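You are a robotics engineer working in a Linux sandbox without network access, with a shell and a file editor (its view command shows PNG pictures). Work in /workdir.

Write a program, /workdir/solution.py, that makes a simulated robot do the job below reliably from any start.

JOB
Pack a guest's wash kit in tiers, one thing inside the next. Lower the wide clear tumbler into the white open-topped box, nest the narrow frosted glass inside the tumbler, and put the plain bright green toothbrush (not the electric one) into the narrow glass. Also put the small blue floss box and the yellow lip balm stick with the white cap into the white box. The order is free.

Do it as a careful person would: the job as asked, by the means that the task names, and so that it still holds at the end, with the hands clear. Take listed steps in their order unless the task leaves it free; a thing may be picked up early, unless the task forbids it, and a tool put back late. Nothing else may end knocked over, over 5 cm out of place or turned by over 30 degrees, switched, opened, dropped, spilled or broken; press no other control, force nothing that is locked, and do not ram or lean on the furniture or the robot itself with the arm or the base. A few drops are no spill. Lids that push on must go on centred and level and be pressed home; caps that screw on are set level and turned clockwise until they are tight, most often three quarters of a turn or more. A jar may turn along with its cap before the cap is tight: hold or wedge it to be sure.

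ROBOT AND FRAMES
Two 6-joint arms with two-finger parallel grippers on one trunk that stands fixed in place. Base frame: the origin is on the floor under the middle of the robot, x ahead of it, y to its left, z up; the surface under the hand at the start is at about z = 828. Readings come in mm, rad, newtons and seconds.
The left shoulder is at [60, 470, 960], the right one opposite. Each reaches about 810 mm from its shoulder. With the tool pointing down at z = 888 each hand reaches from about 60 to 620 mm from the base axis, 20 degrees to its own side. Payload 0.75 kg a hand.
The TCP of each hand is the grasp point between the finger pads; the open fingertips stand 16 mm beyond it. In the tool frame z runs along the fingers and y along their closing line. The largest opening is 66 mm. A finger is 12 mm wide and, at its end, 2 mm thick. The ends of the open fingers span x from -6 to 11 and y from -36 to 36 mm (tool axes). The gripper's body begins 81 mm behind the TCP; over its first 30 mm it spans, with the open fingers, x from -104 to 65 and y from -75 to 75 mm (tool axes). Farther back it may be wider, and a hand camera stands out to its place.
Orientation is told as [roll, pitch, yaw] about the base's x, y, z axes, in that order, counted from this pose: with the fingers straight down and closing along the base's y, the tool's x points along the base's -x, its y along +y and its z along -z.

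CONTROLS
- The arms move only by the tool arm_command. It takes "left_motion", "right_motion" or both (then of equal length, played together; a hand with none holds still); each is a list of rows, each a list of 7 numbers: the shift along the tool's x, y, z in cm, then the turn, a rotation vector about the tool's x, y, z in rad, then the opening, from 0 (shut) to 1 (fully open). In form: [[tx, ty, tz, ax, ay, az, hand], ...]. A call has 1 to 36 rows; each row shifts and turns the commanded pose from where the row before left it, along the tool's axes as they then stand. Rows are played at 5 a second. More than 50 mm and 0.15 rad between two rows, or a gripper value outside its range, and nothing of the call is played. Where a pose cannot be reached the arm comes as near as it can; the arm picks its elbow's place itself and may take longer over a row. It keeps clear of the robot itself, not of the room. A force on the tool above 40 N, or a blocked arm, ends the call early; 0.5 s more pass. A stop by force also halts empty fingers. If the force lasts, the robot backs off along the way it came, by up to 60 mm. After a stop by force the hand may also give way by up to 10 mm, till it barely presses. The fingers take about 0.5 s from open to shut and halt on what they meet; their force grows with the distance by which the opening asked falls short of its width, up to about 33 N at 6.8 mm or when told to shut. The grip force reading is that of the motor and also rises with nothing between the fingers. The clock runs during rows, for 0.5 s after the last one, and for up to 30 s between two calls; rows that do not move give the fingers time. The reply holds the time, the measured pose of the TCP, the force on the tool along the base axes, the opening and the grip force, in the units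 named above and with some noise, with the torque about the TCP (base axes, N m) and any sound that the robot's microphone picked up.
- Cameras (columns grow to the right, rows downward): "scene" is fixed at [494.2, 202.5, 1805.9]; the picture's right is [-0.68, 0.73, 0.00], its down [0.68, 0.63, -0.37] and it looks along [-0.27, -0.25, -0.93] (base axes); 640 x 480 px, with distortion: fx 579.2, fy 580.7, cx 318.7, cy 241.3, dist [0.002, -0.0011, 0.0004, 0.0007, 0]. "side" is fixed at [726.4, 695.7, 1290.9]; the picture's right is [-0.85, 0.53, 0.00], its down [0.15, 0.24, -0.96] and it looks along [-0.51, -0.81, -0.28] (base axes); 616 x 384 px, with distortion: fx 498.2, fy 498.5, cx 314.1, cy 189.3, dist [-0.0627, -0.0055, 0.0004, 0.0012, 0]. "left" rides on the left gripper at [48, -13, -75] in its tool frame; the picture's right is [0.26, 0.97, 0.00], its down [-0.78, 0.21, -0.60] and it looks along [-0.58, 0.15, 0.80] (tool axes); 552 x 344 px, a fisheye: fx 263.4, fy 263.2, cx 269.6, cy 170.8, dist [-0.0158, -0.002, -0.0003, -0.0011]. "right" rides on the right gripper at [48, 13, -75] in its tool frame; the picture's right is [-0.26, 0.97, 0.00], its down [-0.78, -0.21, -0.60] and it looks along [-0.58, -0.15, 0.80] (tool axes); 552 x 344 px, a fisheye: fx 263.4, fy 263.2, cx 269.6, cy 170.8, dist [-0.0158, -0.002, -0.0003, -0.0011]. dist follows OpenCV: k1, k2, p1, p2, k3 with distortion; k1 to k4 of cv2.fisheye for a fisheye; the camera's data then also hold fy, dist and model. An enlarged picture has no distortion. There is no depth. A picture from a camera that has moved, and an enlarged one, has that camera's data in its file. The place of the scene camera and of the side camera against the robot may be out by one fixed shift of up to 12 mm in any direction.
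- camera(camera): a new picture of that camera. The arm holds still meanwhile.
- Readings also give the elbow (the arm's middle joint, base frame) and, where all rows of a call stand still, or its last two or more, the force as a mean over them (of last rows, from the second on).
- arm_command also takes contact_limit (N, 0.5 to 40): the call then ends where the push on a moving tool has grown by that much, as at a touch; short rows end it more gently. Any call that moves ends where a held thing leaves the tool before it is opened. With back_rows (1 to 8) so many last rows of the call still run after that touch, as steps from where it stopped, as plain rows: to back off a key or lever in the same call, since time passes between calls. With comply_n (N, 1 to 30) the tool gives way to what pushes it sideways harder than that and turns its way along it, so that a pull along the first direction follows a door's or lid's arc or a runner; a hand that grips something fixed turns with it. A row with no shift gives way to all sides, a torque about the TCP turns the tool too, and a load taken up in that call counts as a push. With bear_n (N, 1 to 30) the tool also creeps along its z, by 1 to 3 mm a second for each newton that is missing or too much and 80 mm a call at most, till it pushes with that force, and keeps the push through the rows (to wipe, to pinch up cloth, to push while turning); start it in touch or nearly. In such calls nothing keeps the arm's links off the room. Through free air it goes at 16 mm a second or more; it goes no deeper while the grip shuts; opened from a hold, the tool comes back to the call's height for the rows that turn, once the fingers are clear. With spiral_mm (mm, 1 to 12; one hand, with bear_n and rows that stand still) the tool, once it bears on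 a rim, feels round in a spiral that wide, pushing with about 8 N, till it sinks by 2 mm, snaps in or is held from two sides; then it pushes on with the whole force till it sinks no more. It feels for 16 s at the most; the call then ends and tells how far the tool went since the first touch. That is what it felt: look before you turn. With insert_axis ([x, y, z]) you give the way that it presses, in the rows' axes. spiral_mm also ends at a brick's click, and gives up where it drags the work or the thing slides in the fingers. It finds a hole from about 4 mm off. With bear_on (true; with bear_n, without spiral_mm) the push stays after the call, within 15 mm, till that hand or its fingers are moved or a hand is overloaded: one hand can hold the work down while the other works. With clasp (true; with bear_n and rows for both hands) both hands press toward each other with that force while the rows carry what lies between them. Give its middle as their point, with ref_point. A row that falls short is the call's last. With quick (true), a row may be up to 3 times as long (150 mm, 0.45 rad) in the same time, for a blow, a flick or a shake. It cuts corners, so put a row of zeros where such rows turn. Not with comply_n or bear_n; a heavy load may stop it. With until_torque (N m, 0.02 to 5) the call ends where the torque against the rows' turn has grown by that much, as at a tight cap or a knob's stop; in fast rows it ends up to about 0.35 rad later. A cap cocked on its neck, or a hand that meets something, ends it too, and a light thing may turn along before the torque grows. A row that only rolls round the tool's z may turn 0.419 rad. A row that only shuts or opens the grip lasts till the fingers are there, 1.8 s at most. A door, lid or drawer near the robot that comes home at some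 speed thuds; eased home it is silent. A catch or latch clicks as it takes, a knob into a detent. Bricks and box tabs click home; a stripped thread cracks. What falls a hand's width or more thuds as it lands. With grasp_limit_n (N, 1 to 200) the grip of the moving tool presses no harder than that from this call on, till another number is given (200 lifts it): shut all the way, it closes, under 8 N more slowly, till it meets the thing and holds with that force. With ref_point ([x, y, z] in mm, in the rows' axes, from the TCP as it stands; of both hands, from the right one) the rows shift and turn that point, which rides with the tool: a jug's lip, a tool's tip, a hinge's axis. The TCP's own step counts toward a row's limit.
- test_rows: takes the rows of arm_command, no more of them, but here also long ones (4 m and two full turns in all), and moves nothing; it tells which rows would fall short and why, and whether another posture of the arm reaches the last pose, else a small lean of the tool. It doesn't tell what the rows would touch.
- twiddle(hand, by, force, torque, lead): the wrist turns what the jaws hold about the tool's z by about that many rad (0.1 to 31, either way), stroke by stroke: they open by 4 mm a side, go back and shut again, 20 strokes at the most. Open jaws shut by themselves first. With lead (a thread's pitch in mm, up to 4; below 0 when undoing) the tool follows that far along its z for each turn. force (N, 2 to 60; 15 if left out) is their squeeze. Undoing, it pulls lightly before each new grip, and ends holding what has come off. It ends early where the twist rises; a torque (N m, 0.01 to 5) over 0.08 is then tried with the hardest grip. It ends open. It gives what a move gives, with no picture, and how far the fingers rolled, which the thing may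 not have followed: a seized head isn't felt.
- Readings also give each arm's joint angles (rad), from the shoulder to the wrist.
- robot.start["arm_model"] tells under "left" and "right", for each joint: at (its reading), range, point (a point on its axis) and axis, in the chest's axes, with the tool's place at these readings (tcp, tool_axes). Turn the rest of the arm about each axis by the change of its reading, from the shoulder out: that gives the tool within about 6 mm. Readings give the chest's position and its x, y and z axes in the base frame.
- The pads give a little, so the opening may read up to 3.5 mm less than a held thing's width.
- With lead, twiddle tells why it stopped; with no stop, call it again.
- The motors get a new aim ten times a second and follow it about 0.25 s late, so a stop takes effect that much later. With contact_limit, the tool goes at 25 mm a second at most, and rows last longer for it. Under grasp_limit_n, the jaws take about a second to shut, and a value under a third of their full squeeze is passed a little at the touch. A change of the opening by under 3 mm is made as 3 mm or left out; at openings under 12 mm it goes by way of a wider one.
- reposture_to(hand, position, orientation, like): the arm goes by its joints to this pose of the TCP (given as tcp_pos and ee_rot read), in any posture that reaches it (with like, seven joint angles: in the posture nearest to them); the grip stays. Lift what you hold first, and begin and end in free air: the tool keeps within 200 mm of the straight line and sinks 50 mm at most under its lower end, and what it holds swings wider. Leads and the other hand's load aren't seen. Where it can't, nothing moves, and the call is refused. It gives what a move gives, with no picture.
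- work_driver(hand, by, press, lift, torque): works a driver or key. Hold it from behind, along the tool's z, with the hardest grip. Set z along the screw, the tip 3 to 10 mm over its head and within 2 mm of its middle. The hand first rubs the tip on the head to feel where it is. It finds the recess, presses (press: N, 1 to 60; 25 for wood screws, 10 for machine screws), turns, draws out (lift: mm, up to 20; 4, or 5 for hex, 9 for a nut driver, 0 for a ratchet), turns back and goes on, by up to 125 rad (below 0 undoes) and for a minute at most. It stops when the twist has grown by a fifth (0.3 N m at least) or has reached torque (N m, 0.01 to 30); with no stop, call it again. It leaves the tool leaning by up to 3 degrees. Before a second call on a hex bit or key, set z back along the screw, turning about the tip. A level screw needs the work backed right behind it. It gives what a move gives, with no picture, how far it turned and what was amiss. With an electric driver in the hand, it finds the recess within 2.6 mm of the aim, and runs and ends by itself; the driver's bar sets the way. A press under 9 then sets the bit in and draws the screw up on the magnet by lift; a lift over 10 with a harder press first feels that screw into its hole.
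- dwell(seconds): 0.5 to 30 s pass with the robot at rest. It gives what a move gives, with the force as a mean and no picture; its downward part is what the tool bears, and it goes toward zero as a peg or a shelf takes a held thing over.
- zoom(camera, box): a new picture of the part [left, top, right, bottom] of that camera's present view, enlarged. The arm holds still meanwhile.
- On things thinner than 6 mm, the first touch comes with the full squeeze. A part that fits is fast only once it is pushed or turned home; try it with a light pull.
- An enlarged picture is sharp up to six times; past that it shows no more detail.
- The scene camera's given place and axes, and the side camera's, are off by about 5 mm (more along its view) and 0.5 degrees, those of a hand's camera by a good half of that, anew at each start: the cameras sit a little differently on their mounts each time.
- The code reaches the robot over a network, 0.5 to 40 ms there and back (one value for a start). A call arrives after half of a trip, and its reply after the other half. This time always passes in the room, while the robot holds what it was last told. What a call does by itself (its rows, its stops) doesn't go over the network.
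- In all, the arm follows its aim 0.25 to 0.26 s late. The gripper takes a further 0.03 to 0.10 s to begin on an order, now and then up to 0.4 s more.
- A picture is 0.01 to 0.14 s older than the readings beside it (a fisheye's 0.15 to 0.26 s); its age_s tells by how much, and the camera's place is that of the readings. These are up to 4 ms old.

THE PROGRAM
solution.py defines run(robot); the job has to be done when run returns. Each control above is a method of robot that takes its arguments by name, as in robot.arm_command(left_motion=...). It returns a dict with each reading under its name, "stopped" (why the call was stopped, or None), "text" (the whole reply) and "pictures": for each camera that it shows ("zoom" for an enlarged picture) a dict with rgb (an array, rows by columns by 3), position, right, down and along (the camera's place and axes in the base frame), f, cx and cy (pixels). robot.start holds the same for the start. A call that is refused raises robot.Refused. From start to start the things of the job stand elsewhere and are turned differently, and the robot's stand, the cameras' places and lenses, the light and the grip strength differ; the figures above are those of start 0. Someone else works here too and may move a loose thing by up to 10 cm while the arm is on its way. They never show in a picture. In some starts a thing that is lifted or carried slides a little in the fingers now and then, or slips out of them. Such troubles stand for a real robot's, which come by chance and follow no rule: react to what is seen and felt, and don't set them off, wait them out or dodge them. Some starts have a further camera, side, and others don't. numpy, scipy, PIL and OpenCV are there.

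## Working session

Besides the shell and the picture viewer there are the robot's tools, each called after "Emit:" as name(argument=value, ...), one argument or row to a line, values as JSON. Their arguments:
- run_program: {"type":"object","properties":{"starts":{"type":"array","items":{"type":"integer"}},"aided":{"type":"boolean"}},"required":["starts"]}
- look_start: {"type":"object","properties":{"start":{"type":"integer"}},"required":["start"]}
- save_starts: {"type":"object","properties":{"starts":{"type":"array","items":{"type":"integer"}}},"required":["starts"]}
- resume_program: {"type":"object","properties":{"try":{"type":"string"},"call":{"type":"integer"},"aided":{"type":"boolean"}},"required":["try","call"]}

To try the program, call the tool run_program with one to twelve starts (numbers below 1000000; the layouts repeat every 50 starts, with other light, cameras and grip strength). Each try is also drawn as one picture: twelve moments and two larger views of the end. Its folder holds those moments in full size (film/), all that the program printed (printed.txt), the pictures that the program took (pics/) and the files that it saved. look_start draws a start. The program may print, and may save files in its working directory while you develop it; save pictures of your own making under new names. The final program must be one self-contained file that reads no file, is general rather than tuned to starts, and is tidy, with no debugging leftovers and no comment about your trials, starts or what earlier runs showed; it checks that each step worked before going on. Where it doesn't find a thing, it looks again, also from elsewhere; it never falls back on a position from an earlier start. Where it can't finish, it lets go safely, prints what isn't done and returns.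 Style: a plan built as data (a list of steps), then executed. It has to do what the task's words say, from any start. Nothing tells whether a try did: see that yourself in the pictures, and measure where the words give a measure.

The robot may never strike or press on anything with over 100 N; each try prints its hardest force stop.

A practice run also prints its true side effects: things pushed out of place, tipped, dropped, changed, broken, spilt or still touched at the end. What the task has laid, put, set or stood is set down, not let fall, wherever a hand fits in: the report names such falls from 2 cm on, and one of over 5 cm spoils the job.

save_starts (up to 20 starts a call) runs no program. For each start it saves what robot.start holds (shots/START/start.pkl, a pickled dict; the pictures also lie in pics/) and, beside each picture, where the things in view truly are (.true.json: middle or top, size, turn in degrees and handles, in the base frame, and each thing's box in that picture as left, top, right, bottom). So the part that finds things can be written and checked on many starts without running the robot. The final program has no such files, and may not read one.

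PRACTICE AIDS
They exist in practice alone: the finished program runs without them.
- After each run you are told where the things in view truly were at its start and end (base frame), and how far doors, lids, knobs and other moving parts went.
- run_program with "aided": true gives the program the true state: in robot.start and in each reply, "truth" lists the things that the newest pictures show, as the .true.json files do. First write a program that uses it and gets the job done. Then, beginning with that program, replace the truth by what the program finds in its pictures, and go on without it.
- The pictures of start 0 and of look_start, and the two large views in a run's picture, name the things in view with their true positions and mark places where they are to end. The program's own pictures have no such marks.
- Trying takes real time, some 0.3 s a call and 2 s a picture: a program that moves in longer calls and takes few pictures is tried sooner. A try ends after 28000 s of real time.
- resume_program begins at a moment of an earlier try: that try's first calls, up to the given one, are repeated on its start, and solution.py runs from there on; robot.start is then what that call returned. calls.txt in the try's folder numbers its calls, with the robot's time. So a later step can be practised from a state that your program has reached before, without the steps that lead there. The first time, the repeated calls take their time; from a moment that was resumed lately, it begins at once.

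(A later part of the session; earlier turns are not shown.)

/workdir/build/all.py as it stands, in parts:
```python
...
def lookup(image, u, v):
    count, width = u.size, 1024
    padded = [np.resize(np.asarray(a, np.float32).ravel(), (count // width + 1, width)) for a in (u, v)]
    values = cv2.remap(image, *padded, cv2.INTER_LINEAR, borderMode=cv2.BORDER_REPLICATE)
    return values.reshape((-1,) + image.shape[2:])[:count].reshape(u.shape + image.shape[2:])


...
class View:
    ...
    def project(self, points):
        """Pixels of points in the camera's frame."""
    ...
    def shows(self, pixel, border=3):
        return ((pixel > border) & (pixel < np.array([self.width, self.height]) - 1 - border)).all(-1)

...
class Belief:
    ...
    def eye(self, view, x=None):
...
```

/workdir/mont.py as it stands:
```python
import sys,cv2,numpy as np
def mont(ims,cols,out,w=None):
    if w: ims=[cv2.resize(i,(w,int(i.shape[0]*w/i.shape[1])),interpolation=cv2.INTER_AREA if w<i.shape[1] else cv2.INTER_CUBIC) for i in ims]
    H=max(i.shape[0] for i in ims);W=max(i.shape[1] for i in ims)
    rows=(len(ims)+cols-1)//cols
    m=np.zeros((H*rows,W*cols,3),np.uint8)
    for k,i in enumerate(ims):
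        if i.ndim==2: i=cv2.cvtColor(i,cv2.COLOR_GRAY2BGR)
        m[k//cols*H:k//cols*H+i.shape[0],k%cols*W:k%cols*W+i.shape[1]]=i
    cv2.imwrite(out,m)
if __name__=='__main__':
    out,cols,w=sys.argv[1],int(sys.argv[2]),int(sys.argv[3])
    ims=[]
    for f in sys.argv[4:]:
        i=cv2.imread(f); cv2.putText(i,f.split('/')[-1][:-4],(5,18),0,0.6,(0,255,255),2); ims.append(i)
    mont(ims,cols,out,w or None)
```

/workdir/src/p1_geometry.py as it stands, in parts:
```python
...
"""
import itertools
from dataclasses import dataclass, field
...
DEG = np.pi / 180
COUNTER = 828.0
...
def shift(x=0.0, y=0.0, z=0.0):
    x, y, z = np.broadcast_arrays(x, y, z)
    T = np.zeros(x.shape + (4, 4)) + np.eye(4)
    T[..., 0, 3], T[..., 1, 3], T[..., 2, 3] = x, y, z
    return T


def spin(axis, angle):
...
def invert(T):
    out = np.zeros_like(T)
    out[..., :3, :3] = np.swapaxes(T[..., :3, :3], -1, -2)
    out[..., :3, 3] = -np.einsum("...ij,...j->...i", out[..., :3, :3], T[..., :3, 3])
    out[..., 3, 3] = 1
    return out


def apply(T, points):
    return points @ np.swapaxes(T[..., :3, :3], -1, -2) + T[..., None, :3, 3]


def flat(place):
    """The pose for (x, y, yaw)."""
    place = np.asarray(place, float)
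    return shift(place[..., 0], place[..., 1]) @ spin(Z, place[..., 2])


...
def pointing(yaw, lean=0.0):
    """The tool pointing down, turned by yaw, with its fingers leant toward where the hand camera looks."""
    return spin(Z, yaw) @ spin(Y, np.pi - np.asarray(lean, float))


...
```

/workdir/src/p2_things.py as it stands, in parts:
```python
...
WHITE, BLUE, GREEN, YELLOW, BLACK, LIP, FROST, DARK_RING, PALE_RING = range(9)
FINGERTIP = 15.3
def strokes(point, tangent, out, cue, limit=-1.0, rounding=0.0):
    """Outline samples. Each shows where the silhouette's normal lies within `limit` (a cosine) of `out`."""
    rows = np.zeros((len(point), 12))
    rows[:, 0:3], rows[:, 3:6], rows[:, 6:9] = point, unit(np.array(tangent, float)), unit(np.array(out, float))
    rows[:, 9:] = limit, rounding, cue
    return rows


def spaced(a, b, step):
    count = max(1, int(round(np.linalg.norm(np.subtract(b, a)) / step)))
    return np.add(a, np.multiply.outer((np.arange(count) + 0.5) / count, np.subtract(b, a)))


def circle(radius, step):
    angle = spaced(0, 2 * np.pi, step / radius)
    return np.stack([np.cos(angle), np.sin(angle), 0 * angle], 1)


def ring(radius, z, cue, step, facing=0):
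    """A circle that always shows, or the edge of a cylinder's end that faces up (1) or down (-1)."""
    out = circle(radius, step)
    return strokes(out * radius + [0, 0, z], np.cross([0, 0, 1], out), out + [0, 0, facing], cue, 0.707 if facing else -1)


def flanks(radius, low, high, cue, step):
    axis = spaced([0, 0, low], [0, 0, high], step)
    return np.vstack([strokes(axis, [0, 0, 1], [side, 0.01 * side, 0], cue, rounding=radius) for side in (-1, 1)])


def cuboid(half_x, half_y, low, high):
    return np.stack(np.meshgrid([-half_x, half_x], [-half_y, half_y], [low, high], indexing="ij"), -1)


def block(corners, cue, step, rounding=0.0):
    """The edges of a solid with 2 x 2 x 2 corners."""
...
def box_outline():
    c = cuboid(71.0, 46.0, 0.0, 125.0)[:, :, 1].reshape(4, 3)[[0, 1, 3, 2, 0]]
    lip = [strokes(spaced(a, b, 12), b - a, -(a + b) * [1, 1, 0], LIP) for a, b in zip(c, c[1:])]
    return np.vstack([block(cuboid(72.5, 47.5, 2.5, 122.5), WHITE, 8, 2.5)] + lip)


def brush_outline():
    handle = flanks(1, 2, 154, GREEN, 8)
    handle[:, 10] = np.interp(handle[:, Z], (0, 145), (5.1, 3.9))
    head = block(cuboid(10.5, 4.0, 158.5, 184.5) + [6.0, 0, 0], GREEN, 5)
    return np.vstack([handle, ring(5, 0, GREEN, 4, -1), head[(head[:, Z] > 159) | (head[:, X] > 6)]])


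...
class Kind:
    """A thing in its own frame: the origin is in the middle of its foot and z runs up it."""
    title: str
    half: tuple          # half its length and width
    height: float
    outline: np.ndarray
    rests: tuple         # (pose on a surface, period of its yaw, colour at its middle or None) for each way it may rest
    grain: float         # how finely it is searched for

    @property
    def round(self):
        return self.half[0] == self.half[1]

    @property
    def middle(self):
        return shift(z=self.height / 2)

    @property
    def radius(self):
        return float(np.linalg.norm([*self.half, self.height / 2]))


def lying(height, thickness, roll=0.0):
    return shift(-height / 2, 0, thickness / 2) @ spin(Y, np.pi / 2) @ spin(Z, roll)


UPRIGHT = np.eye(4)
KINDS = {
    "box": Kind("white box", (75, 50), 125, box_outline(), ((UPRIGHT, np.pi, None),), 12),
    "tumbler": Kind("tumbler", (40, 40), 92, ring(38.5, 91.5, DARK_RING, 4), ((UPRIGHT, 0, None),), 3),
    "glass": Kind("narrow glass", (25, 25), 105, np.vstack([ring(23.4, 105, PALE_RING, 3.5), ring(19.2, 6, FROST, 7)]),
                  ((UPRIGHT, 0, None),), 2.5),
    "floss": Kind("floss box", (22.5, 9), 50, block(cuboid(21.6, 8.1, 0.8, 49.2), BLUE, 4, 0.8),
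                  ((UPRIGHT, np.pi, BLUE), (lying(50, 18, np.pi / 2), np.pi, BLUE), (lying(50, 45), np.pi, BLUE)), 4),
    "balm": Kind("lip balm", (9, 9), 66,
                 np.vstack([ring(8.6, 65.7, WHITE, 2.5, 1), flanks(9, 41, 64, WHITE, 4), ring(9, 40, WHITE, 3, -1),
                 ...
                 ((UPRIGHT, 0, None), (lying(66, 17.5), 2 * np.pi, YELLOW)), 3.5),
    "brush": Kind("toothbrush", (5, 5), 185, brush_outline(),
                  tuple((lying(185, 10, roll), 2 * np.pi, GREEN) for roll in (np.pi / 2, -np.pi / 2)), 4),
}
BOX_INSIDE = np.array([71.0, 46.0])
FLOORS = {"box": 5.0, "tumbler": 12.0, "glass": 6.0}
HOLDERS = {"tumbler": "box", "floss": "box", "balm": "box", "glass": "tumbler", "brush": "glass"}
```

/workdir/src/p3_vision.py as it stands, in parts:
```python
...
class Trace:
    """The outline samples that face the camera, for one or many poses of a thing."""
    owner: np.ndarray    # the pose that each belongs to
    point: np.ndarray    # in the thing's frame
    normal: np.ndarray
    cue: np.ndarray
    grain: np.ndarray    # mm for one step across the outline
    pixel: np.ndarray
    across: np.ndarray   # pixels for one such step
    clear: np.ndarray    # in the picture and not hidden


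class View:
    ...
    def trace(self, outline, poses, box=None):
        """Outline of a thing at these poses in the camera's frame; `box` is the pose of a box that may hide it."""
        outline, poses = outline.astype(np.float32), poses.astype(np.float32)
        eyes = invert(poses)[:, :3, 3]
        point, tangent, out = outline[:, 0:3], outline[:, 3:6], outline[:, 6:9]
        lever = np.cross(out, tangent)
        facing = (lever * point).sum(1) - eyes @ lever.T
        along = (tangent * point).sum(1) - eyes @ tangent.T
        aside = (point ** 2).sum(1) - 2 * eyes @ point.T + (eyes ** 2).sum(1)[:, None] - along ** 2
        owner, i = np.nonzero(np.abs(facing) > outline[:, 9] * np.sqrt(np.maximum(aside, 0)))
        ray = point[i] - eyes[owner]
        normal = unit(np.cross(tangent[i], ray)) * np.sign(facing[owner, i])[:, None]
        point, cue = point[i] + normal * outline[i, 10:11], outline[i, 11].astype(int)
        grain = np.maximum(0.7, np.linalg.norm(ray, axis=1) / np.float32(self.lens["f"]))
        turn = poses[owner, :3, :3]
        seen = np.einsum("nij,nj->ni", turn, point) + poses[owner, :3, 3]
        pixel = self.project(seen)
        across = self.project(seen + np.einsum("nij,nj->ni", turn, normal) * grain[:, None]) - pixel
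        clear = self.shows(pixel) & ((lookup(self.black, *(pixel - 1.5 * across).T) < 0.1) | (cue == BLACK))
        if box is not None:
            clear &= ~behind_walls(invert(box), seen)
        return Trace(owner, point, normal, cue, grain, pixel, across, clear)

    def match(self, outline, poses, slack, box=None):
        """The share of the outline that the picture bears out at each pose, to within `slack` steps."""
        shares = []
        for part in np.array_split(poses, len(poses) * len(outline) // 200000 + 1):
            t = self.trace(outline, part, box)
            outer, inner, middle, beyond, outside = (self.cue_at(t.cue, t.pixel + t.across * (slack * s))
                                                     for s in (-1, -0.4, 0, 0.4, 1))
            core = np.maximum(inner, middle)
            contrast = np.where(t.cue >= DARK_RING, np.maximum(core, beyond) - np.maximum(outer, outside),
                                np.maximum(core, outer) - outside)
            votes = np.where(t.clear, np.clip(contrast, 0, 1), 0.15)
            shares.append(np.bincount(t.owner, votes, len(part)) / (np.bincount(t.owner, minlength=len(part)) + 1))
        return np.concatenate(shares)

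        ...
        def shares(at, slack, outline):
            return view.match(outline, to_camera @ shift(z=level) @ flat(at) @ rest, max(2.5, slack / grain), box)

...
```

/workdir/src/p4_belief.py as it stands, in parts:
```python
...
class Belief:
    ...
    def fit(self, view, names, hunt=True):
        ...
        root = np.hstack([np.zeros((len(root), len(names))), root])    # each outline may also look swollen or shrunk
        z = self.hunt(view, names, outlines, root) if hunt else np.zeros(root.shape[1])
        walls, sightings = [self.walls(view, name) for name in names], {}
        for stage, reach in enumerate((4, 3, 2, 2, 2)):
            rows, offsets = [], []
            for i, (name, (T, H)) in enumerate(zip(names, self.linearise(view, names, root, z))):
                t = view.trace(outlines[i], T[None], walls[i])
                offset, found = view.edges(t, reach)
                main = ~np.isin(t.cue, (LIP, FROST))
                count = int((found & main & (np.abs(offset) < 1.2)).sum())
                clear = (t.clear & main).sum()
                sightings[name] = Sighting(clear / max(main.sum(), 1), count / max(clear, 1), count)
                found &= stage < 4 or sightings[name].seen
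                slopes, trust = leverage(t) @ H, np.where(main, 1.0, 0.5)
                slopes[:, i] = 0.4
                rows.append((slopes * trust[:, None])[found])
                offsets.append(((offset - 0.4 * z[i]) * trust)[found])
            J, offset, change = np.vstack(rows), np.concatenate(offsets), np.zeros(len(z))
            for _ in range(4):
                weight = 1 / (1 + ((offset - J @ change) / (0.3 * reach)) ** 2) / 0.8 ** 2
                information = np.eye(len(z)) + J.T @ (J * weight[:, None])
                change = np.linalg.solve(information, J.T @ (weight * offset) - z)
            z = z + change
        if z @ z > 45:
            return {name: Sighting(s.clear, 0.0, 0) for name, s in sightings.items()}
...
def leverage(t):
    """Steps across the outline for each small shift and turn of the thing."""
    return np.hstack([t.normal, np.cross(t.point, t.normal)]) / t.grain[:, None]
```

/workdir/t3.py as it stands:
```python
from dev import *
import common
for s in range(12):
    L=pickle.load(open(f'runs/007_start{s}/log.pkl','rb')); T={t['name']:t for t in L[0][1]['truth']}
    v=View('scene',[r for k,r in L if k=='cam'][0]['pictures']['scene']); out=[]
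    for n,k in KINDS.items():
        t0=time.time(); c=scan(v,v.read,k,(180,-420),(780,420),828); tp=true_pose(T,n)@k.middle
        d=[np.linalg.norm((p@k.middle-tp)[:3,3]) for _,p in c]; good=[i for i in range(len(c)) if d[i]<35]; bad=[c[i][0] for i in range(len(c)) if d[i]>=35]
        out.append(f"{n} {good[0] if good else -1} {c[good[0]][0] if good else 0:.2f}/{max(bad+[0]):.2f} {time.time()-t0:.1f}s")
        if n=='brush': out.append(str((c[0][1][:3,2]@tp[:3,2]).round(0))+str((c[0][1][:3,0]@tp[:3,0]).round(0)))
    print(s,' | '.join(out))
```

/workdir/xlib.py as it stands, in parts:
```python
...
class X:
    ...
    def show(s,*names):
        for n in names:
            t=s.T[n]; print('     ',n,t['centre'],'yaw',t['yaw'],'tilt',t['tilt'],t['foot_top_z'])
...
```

View /workdir/v/b.png

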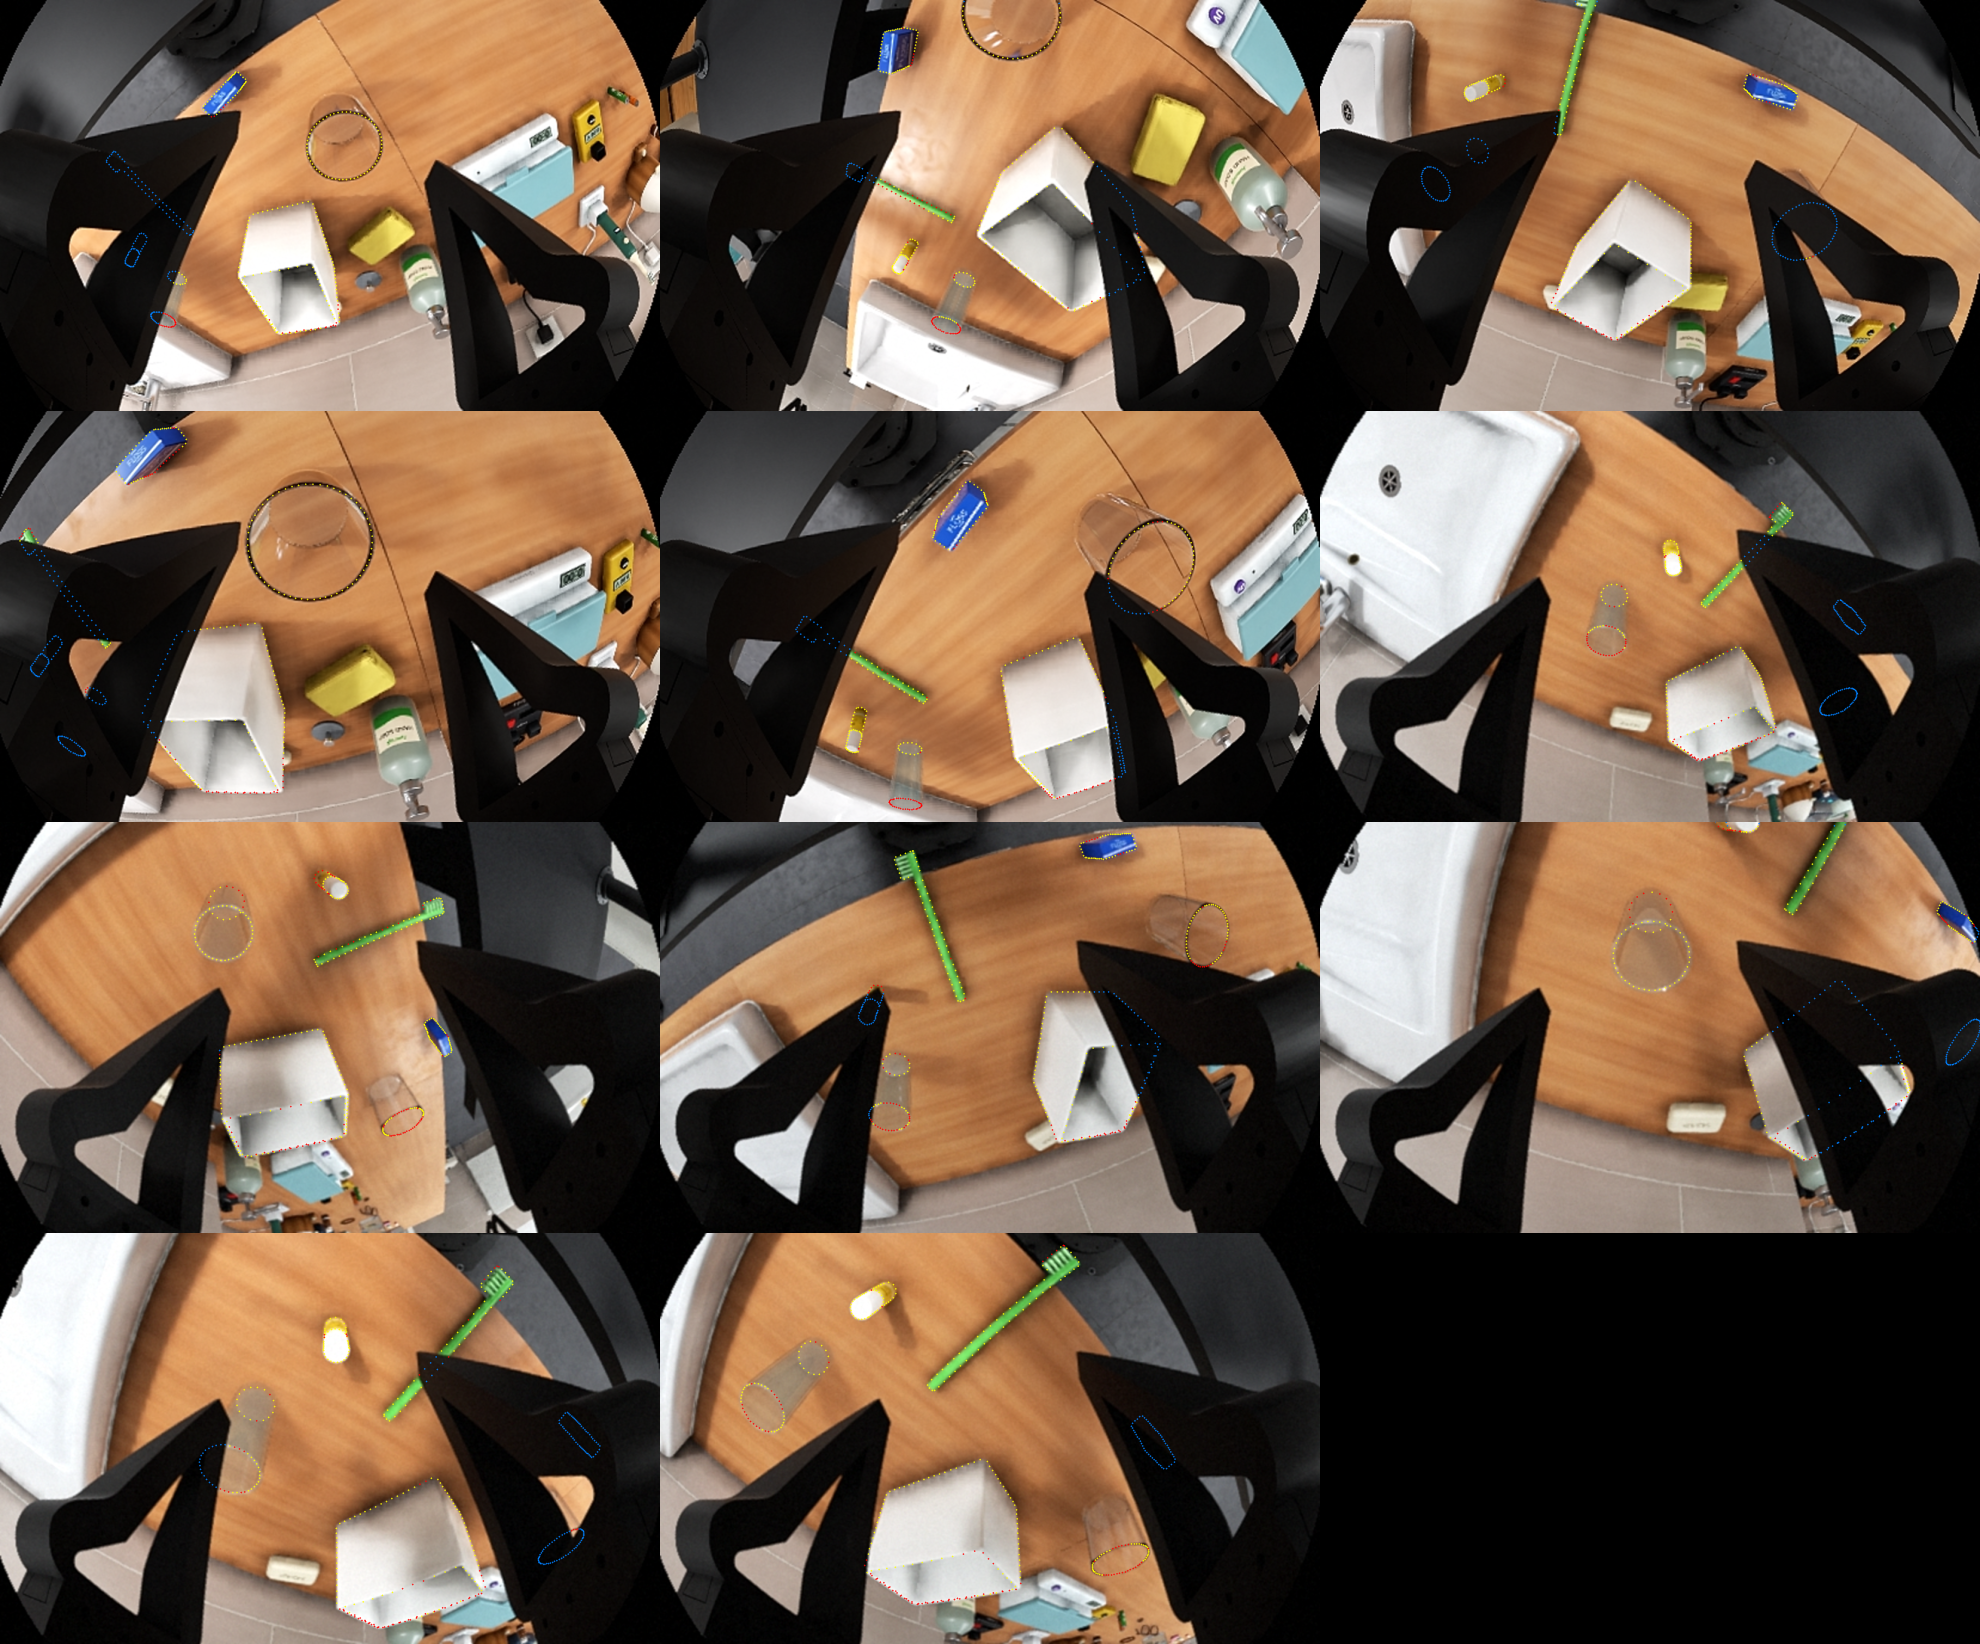

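```bash
cd /workdir; python3 - <<'E'
s=open('src/p2_things.py').read()
s=s.replace('''    rows = np.zeros((len(point), 12))
''','''    rows = np.ones((len(point), 13))
''').replace("rows[:, 9:] = limit, rounding, cue","rows[:, 9:12] = limit, rounding, cue")
s=s.replace('''def spaced(a, b, step):''','''def faint(*parts):
    """Samples that help a fit but often do not show."""
    rows = np.vstack(parts)
    rows[:, 12] = 0.5
    return rows


def spaced(a, b, step):''')
s=s.replace('''def flanks(radius, low, high, cue, step):
    axis = spaced([0, 0, low], [0, 0, high], step)
    return np.vstack([strokes(axis, [0, 0, 1], [side, 0.01 * side, 0], cue, rounding=radius) for side in (-1, 1)])
''','''def flanks(radii, heights, cue, step):
    axis = spaced([0, 0, heights[0]], [0, 0, heights[1]], step)
    rows = np.vstack([strokes(axis, [0, 0, 1], [side, 0.01 * side, 0], cue) for side in (-1, 1)])
    rows[:, 10] = np.interp(rows[:, Z], heights, radii)
    return rows
''')
s=s.replace("WHITE, 8, 2.5)] + lip)","WHITE, 8, 2.5), faint(*lip)])")
s=s.replace('''    handle = flanks(1, 2, 154, GREEN, 8)
    handle[:, 10] = np.interp(handle[:, Z], (0, 145), (5.1, 3.9))
    head = block(cuboid(10.5, 4.0, 158.5, 184.5) + [6.0, 0, 0], GREEN, 5)
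    return np.vstack([handle, ring(5, 0, GREEN, 4, -1), head[(head[:, Z] > 159) | (head[:, X] > 6)]])
''','''    head = block(cuboid(10.5, 4.0, 159.0, 185.0) + [6.0, 0, 0], GREEN, 5)
    return np.vstack([flanks((5.1, 3.85), (2, 154), GREEN, 8), ring(5, 0, GREEN, 4, -1),
                      head[(head[:, Z] > 160) | (head[:, X] > 6)]])


def glass_outline():
    return np.vstack([ring(24.8, 105, FROST, 3.5, 1), ring(23.4, 105, PALE_RING, 3.5, -1),
                      faint(ring(19.2, 6, FROST, 7), flanks((21.0, 24.0), (10, 100), FROST, 10))])


def balm_outline():
    return np.vstack([ring(8.6, 65.7, WHITE, 2.5, 1), flanks((9, 9), (41, 64), WHITE, 4), ring(9, 40, WHITE, 3, -1),
                      flanks((8.9, 8.9), (2, 34), YELLOW, 7), ring(8.5, 0, YELLOW, 5, -1)])
''')
a=s.index('    "glass": Kind('); b=s.index('    "floss": Kind(')
s=s[:a]+'''    "glass": Kind("narrow glass", (25, 25), 105, glass_outline(), ((UPRIGHT, 0, None),), 2.5),\n'''+s[b:]
a=s.index('    "balm": Kind('); b=s.index('    "brush": Kind(')
s=s[:a]+'''    "balm": Kind("lip balm", (9, 9), 66, balm_outline(), ((UPRIGHT, 0, None), (lying(66, 17.5), 2 * np.pi, YELLOW)), 3.5),\n'''+s[b:]
open('src/p2_things.py','w').write(s)
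s=open('src/p3_vision.py').read()
s=s.replace('''    cue: np.ndarray
    grain''','''    cue: np.ndarray
    trust: np.ndarray
    grain''').replace("Trace(owner, point, normal, cue, grain","Trace(owner, point, normal, cue, outline[i, 12], grain")
s=s.replace('''            shares.append(np.bincount(t.owner, votes, len(part)) / (np.bincount(t.owner, minlength=len(part)) + 1))''','''            shares.append(np.bincount(t.owner, votes * t.trust, len(part)) / (np.bincount(t.owner, t.trust, len(part)) + 1))''')
open('src/p3_vision.py','w').write(s)
s=open('src/p4_belief.py').read()
s=s.replace("main = ~np.isin(t.cue, (LIP, FROST))","main = t.trust == 1").replace("slopes, trust = leverage(t) @ H, np.where(main, 1.0, 0.5)","slopes = leverage(t) @ H").replace("(slopes * trust[","(slopes * t.trust[").replace("z[i]) * trust)","z[i]) * t.trust)")
open('src/p4_belief.py','w').write(s)
E
python3 t4.py 9 3 | grep -o 'gla:[^ ]*' | tr '\n' ' '; python3 t4.py 0 1 2 4 5 6 7 8 9 10 11 | grep -v '^   [0-9]* [lr] ' | sed 's/joints.*//' ; python3 t3.py | cut -d'|' -f3,4,5 | head -12
```

```text
gla:1.0/0.91 gla:0.6/0.36! gla:1.0/0.49? gla:0.0/0.00? gla:0.0/0.00? gla:1.0/0.18! gla:1.0/0.75 gla:1.0/0.91 gla:0.9/0.62 gla:1.0/1.00 gla:0.6/0.80 gla:1.0/0.74 gla:1.0/0.89 gla:0.8/0.17! gla:1.0/0.41? gla:0.0/0.00? gla:0.6/0.58 gla:1.0/0.48? gla:1.0/0.77 gla:1.0/0.98 gla:1.0/0.53? gla:1.0/0.95 gla:1.0/0.95 gla:0.5/0.62 0  0.91 box:1.0/0.97 0.83 tum:0.9/0.83 0.91 gla:1.0/0.82 0.89 bru:1.0/0.83 0.98 flo:1.0/1.00 0.77 bal:1.0/0.79
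   err [0.6 0.4 0.7 0.2 0.5 1.4] scale 0.9967 shift [-4.46 -2.49] 
1  0.96 box:1.0/0.96 0.98 tum:1.0/1.00 0.93 gla:1.0/0.91 0.83 bru:0.9/0.74 0.92 flo:0.9/0.98 0.80 bal:1.0/0.83
   err [0.1 0.2 0.6 0.2 0.1 0.3] scale 0.9987 shift [ 3.93 -0.71] 
2  0.84 box:1.0/0.83 0.98 tum:1.0/1.00 0.92 gla:1.0/0.91 0.91 bru:1.0/0.70 0.92 flo:1.0/0.89 0.74 bal:1.0/0.83
   err [0.2 0.3 0.4 0.1 0.1 0.2] scale 0.9994 shift [ 4.53 -3.21] 
4  0.95 box:1.0/1.00 0.98 tum:1.0/0.88 0.89 gla:1.0/0.95 0.88 bru:0.9/0.84 0.97 flo:1.0/0.87 0.81 bal:1.0/0.90
   err [0.4 0.6 1.3 0.3 0.4 1.4] scale 0.9956 shift [3.99 0.2 ] 
5  0.97 box:1.0/1.00 0.88 tum:0.9/0.84 0.94 gla:1.0/0.84 0.92 bru:1.0/0.81 0.89 flo:1.0/0.85 0.75 bal:1.0/0.77
   err [0.3 0.2 0.6 0.3 0.2 0.6] scale 0.9981 shift [-0.95  0.65] 
6  0.97 box:1.0/1.00 0.97 tum:1.0/0.91 0.84 gla:1.0/0.86 0.88 bru:0.8/0.96 0.95 flo:1.0/0.72 0.69 bal:1.0/0.69
   err [0.6 0.5 1.2 0.6 0.5 1.4] scale 0.9963 shift [1.71 0.08] 
7  0.93 box:1.0/0.83 0.98 tum:1.0/1.00 0.94 gla:1.0/0.86 0.86 bru:0.9/0.89 0.98 flo:1.0/0.83 0.68 bal:1.0/0.65
   err [0.4 0.1 0.5 0.1 0.3 0.6] scale 0.9983 shift [-2.79 -2.2 ] 
8  0.93 box:1.0/1.00 0.98 tum:1.0/0.97 0.95 gla:1.0/0.98 0.95 bru:1.0/0.77 0.97 flo:1.0/0.89 0.83 bal:1.0/0.84
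   err [0.8 0.3 0.9 0.5 0.7 1.7] scale 0.9956 shift [2.08 3.42] 
9  0.96 box:1.0/1.00 0.98 tum:1.0/1.00 0.97 gla:1.0/0.91 0.95 bru:1.0/0.76 0.80 flo:1.0/0.83 0.88 bal:1.0/0.89
   err [0.6 0.8 1.2 0.3 0.5 1.6] scale 0.9963 shift [ 1.06 -2.97] 
10  0.97 box:1.0/1.00 0.98 tum:1.0/0.93 0.92 gla:1.0/0.98 0.91 bru:0.9/0.86 0.90 flo:0.9/0.94 0.83 bal:1.0/0.86
   err [0.8 0.3 0.9 0.8 0.6 1.3] scale 0.9948 shift [0.38 2.81] 
11  0.98 box:1.0/1.00 0.98 tum:1.0/1.00 0.90 gla:1.0/0.86 0.90 bru:1.0/0.83 0.98 flo:1.0/0.83 0.80 bal:1.0/0.90
   err [0.5 0.3 0.8 0.2 0.3 0.8] scale 0.9978 shift [ 1.25 -0.6 ] 
balm 0 mid hand 1517 0.15; balm 0 mid scene 204 0.01; balm 0 top hand 1103 0.04; balm 0 top scene 147 -0.02; balm 3 foot hand 265 -0.13; balm 3 mid hand 563 0.23; balm 3 mid scene 64 0.18; box 0 foot hand 2635 0.25; box 0 foot scene 230 -0.07; box 0 mid hand 2548 -0.2; box 0 mid scene 300 -0.38; box 0 top hand 1970 0.53; box 0 top scene 414 -0.05; box 5 top hand 2570 -0.08; box 5 top scene 368 -0.33; brush 2 foot hand 223 -1.51; brush 2 mid hand 3367 -0.5; brush 2 mid scene 484 -0.0; brush 2 top hand 466 -0.82; brush 2 top scene 54 -0.25; floss 1 foot hand 1090 -0.22; floss 1 foot scene 145 -0.04; floss 1 mid hand 1465 -0.2; floss 1 mid scene 201 -0.12; floss 1 top hand 1259 -0.16; floss 1 top scene 190 -0.04; glass 6 mid hand 915 0.12; glass 6 mid scene 277 0.01; glass 6 top hand 857 0.08; glass 6 top scene 243 -0.01; glass 8 top hand 585 -0.0; glass 8 top scene 212 -0.0; tumbler 7 top hand 3631 0.2; tumbler 7 top scene 628 -0.05; 
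 glass 0 0.98/0.51 0.9s | floss 0 0.98/0.00 0.1s | balm 0 0.77/0.70 0.3s 
 glass 0 0.98/0.52 1.2s | floss 0 0.98/0.00 0.1s | balm 0 0.80/0.70 0.4s 
 glass 0 0.90/0.59 0.8s | floss 0 0.98/0.00 0.1s | balm 0 0.71/0.47 0.4s 
 glass 0 0.85/0.62 1.2s | floss 0 0.98/0.30 0.2s | balm 1 0.69/0.77 0.7s 
 glass 0 0.78/0.66 1.0s | floss 0 0.98/0.00 0.2s | balm 1 0.74/0.78 0.7s 
 glass 0 0.97/0.55 0.7s | floss 0 0.97/0.00 0.1s | balm 0 0.73/0.66 0.3s 
 glass 0 0.76/0.53 0.9s | floss 0 0.98/0.00 0.2s | balm 0 0.67/0.65 0.6s 
 glass 0 0.98/0.58 1.1s | floss 0 0.98/0.29 0.2s | balm 0 0.67/0.63 0.7s 
 glass 0 0.96/0.52 0.9s | floss 0 0.98/0.00 0.1s | balm 0 0.77/0.50 0.3s 
 glass 0 0.93/0.59 1.3s | floss 0 0.98/0.25 0.2s | balm 0 0.87/0.52 0.7s 
 glass 0 0.96/0.53 1.1s | floss 0 0.94/0.36 0.2s | balm 0 0.79/0.75 0.6s 
 glass 0 0.86/0.52 1.0s | floss 0 0.98/0.00 0.1s | balm 1 0.73/0.77 0.4s 
```

```bash
cd /workdir; python3 - <<'E'
s=open('src/p2_things.py').read()
s=s.replace('159.0, 185.0','158.0, 184.0').replace('(head[:, Z] > 160)','(head[:, Z] > 159)').replace('(5, 5), 185,','(5, 5), 184,').replace('lying(185, 10','lying(184, 10')
s=s.replace('''    grain: float         # how finely it is searched for
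''','''    grain: float         # how finely it is searched for
    wall: float = 0.0
    floor: float = 0.0
    taper: float = 0.0   # how much narrower its foot is, on each side
''')
s=s.replace("np.pi, None),), 12),","np.pi, None),), 12, wall=4, floor=5),").replace("((UPRIGHT, 0, None),), 3),","((UPRIGHT, 0, None),), 3,\n                    wall=3, floor=12, taper=3),").replace("((UPRIGHT, 0, None),), 2.5),","((UPRIGHT, 0, None),), 2.5, wall=3, floor=6, taper=3),")
s=s.replace('FLOORS = {"box": 5.0, "tumbler": 12.0, "glass": 6.0}\n','')
open('src/p2_things.py','w').write(s)
E
cat > src/p5_room.py <<'E'


# ---------------------------------------------------------------- clearances

def beyond(*excesses):
    """The distance from a corner of a solid, given how far a point lies outside each of its faces."""
    worst = functools.reduce(np.maximum, excesses)
    return np.where(worst > 0, np.sqrt(sum(np.maximum(e, 0) ** 2 for e in excesses)), worst)


class Body:
    """A thing as points along its edges and as a distance function."""

    def __init__(self, kind):
        self.kind, h = kind, kind.height
        if kind.round:
            r = kind.half[0]
            levels = [(r, h), (r - kind.wall, h), (r - kind.taper, 0)] + [(r, z) for z in np.arange(8, h, 8) if not kind.wall]
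            points = [circle(radius, 6) * radius + [0, 0, z] for radius, z in levels]
        else:
            points = [block(cuboid(*kind.half, 0, h), 0, 7)[:, :3], cuboid(*kind.half, 0, h).reshape(-1, 3)]
            inner = block(cuboid(*np.subtract(kind.half, kind.wall), 0, h), 0, 6)[:, :3]
            points.append(inner[inner[:, Z] == h])
        self.points = np.vstack(points).astype(np.float32)
        self.centre, self.radius = np.array([0, 0, h / 2]), kind.radius
        self.sunk = np.zeros(len(self.points))

    def distance(self, points):
        x, y, z = np.moveaxis(points, -1, 0)
        k = self.kind
        if k.round:
            side = np.sqrt(x * x + y * y) - k.half[0] + k.taper * np.clip(1 - z / k.height, 0, 1)
        else:
            side = beyond(np.abs(x) - k.half[0], np.abs(y) - k.half[1])
        outside = beyond(side, np.maximum(z - k.height, -z))
        if not k.wall:
            return outside
        inside = np.minimum(beyond(-side - k.wall, z - k.height), z - k.floor)
        return np.where(side < -k.wall, inside, outside)


class HandBody:
    """The same for a hand. Its parts are given by x, y and how far they lie behind the fingertips."""

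    BACK = (0, 40, 58, 64, 72, 76, 89)
    X_LOW = (-2, -15.5, -24, -27, -27, -19, -19)
    X_HIGH = (8.5, 17, 24.5, 27, 27, 19, 19)
    THICK = (1.6, 19, 25.5, 25.5, 25.5, 25.5, 25.5)
    PARTS = ((-19, 19, 75, 89, 114), (-33, 33, 50, 110, 116), (41, 65, 21, 85, 135), (-117, -63, 25, 113, 156),
             (-63, 41, 25, 116, 156), (-35, 35, 35, 156, 250))

    def __init__(self, opening):
        self.half_opening = opening / 2
        back = np.array([0, 7, 14, 22, 30, 40, 50, 58, 64, 72, 80])
        points = [np.stack([np.interp(back, self.BACK, xs), side * (opening / 2 + ys), FINGERTIP - back], 1)
                  for xs in (self.X_LOW, self.X_HIGH) for side in (-1, 1)
                  for ys in (0.09 * back, np.interp(back, self.BACK, self.THICK))]
        for x0, x1, y, s0, s1 in self.PARTS:
            corners = cuboid((x1 - x0) / 2, y, FINGERTIP - s0, FINGERTIP - s1) + [(x0 + x1) / 2, 0, 0]
            points += [corners.reshape(-1, 3), block(corners, 0, 45)[:, :3]]
        self.points = np.vstack(points).astype(np.float32)
        self.centre, self.radius = np.array([-15, 0, -105]), 140
        self.sunk = np.where(self.points[:, Z] > 0, 8.0, 0.0)    # the fingertips may come close to the counter

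    def distance(self, points):
        x, y, back = points[..., X], np.abs(points[..., Y]), FINGERTIP - points[..., Z]
        low, high, thick = (np.interp(back, self.BACK, v).astype(np.float32) for v in (self.X_LOW, self.X_HIGH, self.THICK))
        out = y - self.half_opening
        gap = beyond(0.94 * np.maximum(low - x, x - high), np.maximum(0.09 * back - out, 0.92 * (out - thick)),
                     np.maximum(-back, back - 89))
        for x0, x1, half, s0, s1 in self.PARTS:
            gap = np.minimum(gap, beyond(np.maximum(x0 - x, x - x1), y - half, np.maximum(s0 - back, back - s1)))
        return gap


BODIES = {name: Body(kind) for name, kind in KINDS.items()}
hand_body = functools.lru_cache(None)(HandBody)


class Counter:
    """Where the counter has been seen bare. Anything else behind its front edge counts as clutter."""

    CORNER, CELL, SHAPE, CLUTTER = np.array([150.0, -600.0]), 5.0, (150, 260), 112.0

    def __init__(self):
        index = np.stack(np.meshgrid(*map(np.arange, self.SHAPE), indexing="ij"), -1)
        self.cells = np.dstack([self.CORNER + self.CELL * index, np.full(self.SHAPE, COUNTER)])
        self.bare = np.zeros(self.SHAPE, np.uint8)
        self.room = self.apart = np.zeros(self.SHAPE, np.float32)

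    def add(self, view, eye, things):
        """Note the bare wood in a view; what these things hide is taken to be bare as well."""
        wood, to_camera = view.wood.copy(), invert(eye)
        for name, pose in things.items():
            hull = cv2.convexHull(np.round(view.project(apply(to_camera @ pose, BODIES[name].points))).astype(np.int32))
            if name != "brush":
                cv2.fillConvexPoly(wood, hull, 1.0)
                cv2.polylines(wood, [hull], True, 1.0, 5)
        points = apply(to_camera, self.cells)
        pixel = view.project(points)
        steep = np.linalg.norm(points, axis=-1) < 1.7 * (eye[Z, 3] - COUNTER)
        bare = (view.shows(pixel) & steep & (lookup(wood, pixel[..., 0], pixel[..., 1]) > 0.7)).astype(np.uint8)
        self.bare |= cv2.morphologyEx(cv2.morphologyEx(bare, cv2.MORPH_CLOSE, np.ones((4, 4)), anchor=(1, 1)),
                                      cv2.MORPH_OPEN, np.ones((3, 3)))
        self.bare = cv2.morphologyEx(self.bare, cv2.MORPH_CLOSE, np.ones((5, 5)))
        front = int(np.median(self.bare.argmax(0)[self.bare.sum(0) > 25])) if (self.bare.sum(0) > 25).any() else 0
        self.bare[:front] = 0
        open_air = self.bare.copy()
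        open_air[:front + 4] = 1
        self.room, self.apart = (self.CELL * (cv2.distanceTransform(m, cv2.DIST_L2, 5) - 0.5) for m in (self.bare, open_air))

    def at(self, table, points):
        index = (points[..., :2] - self.CORNER) / self.CELL
        return lookup(table, index[..., 1], index[..., 0])

    def gap(self, points, sunk):
        above = points[..., Z] - COUNTER
        return np.minimum(above + sunk, np.maximum(self.at(self.apart, points), above - self.CLUTTER))


def clearance(body, poses, things, counter=None):
    """The least gap between a body at each pose and the (name, pose) things and the counter, up to 40."""
    shape, poses = poses.shape[:-2], poses.reshape(-1, 4, 4)
    gaps, centres = np.full(len(poses), 40.0), poses[:, :3, :3] @ body.centre + poses[:, :3, 3]
    for name, pose in things:
        other = BODIES[name]
        near = np.flatnonzero(other.distance(apply(invert(pose), centres)) < body.radius + 40)
        for part in np.array_split(near, len(near) // 150 + 1):
            relative = (invert(pose) @ poses[part]).astype(np.float32)
            gaps[part] = np.minimum.reduce([gaps[part], other.distance(apply(relative, body.points)).min(-1),
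                                            body.distance(apply(invert(relative), other.points)).min(-1)])
    if counter is not None and len(poses):
        gaps = np.minimum(gaps, counter.gap(apply(poses, body.points), body.sunk).min(-1))
    return gaps.reshape(shape)
E
sed -i 's/^import itertools/import functools\nimport itertools/' src/p1_geometry.py
cat > t7.py <<'E'
from dev import *
rng=np.random.default_rng(0)
base=[('box',shift(z=0)),('tumbler',shift(28.5,0,5))]
def ev(n,p,others,depth,lift):
    k=KINDS[n]; T=shift(p[:,0],p[:,1],5+lift)@spin(Z,p[:,2]*DEG); T=T@shift(z=k.height)@spin(X,p[:,4]*DEG)@spin(Y,p[:,5]*DEG)@shift(z=-k.height)
    H=T@shift(z=k.height-depth+FINGERTIP)@shift(z=-8)@pointing(0,p[:,3]*DEG)@shift(z=-8) if False else T@shift(z=k.height-depth)@pointing(0,p[:,3]*DEG)@shift(-3,0,-FINGERTIP)
    a=clearance(hand_body(24),H,others); b=clearance(BODIES[n],shift(z=10)@T,others)
    return np.minimum(a,b+1),a,b
for lean in (0,10,20):
  for tilt in (0,8):
    for depth,lift in ((12,0),(12,10)):
      best=None
      for trial in range(5):
        mu=np.array([-40,rng.uniform(-20,0),rng.uniform(0,360),lean,0,0, -40,rng.uniform(10,30),rng.uniform(0,360),0,0,0]); sd=np.array([8,10,40,0,tilt,tilt,8,10,40,lean,tilt,tilt],float)
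        for it in range(9):
            P=mu+sd*rng.standard_normal((300,12)); P[:,[4,5,10,11]]=np.clip(P[:,[4,5,10,11]],-tilt,tilt); P[:,9]=np.clip(P[:,9],-lean,lean)
            f=ev('floss',P[:,:6],base,depth,lift)[0]; fl=shift(mu[0],mu[1],5)@spin(Z,mu[2]*DEG)
            b=ev('balm',P[:,6:],base,depth,lift)[0]
            rel=invert(flat(P[:,:3]*[1,1,DEG]))@shift(P[:,6],P[:,7],0); g=BODIES['floss'].distance(rel[:,:3,3]+[0,0,20])-9
            sc=np.minimum.reduce([f,b,g+1]); e=np.argsort(-sc)[:20]; mu=P[e].mean(0); sd=P[e].std(0)*1.2
        if best is None or sc[e[0]]>best[0]: best=(sc[e[0]],P[e[0]],f[e[0]],b[e[0]],g[e[0]])
      print(lean,tilt,depth,lift,'%.1f'%best[0],best[1].round(0),np.round(best[2:],1),flush=True)
E
time python3 t7.py
```

```text
0 0 12 0 5.4 [-42.  -2. 360.   0.   0.   0. 174.  -2. 237.   0.   0.   0.] [  5.4  33.6 184.5]
0 0 12 10 40.0 [-187.  -14.   88.    0.    0.    0.   -5.  171.  186.    0.    0.    0.] [ 40.   40.  227.8]
0 8 12 0 40.0 [-198.  -71.  105.    0.   -5.    2. -301.    8.  302.    0.    2.    5.] [40.  40.  97.5]
0 8 12 10 40.0 [-217.   -0.  428.    0.    4.    3.  -28.  163.   78.    0.    5.   -4.] [ 40.   40.  217.1]
10 0 12 0 40.0 [-106.  264.   52.   10.    0.    0.  -20.  373. -240.   -5.    0.    0.] [ 40.   40.  107.7]
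10 0 12 10 7.4 [ -48. -114.  179.   10.    0.    0.  -40.   -1.  361.    1.    0.    0.] [12.9  7.4 95.5]
10 8 12 0 40.0 [ -39. -198.  178.   10.    6.    8.  -36.  180.  -61.   10.   -2.   -1.] [ 40.   40.  359.7]
10 8 12 10 40.0 [-173.    6. -656.   10.   -5.    3.  -50.  226.  -19.   -7.   -7.    5.] [ 40.   40.  220.6]
20 0 12 0 40.0 [-176.  -17.  369.   20.    0.    0.  -33.  164.  359.    6.    0.    0.] [ 40.   40.  198.9]
20 0 12 10 40.0 [-145.  -64.  -13.   20.    0.    0.  -47.  154.  -13.    6.    0.    0.] [ 40.   40.  218.4]
20 8 12 0 40.0 [-142.   67.    6.   20.    3.    3.  -19.  176.  178.    8.    7.   -4.] [ 40.   40.  132.3]
20 8 12 10 40.0 [-223.    1.   25.   20.   -4.   -1.  -29.  155.  -31.    7.   -2.    3.] [ 40.  40. 215.]
real	0m33.473s
user	0m27.098s
sys	0m5.531s
```

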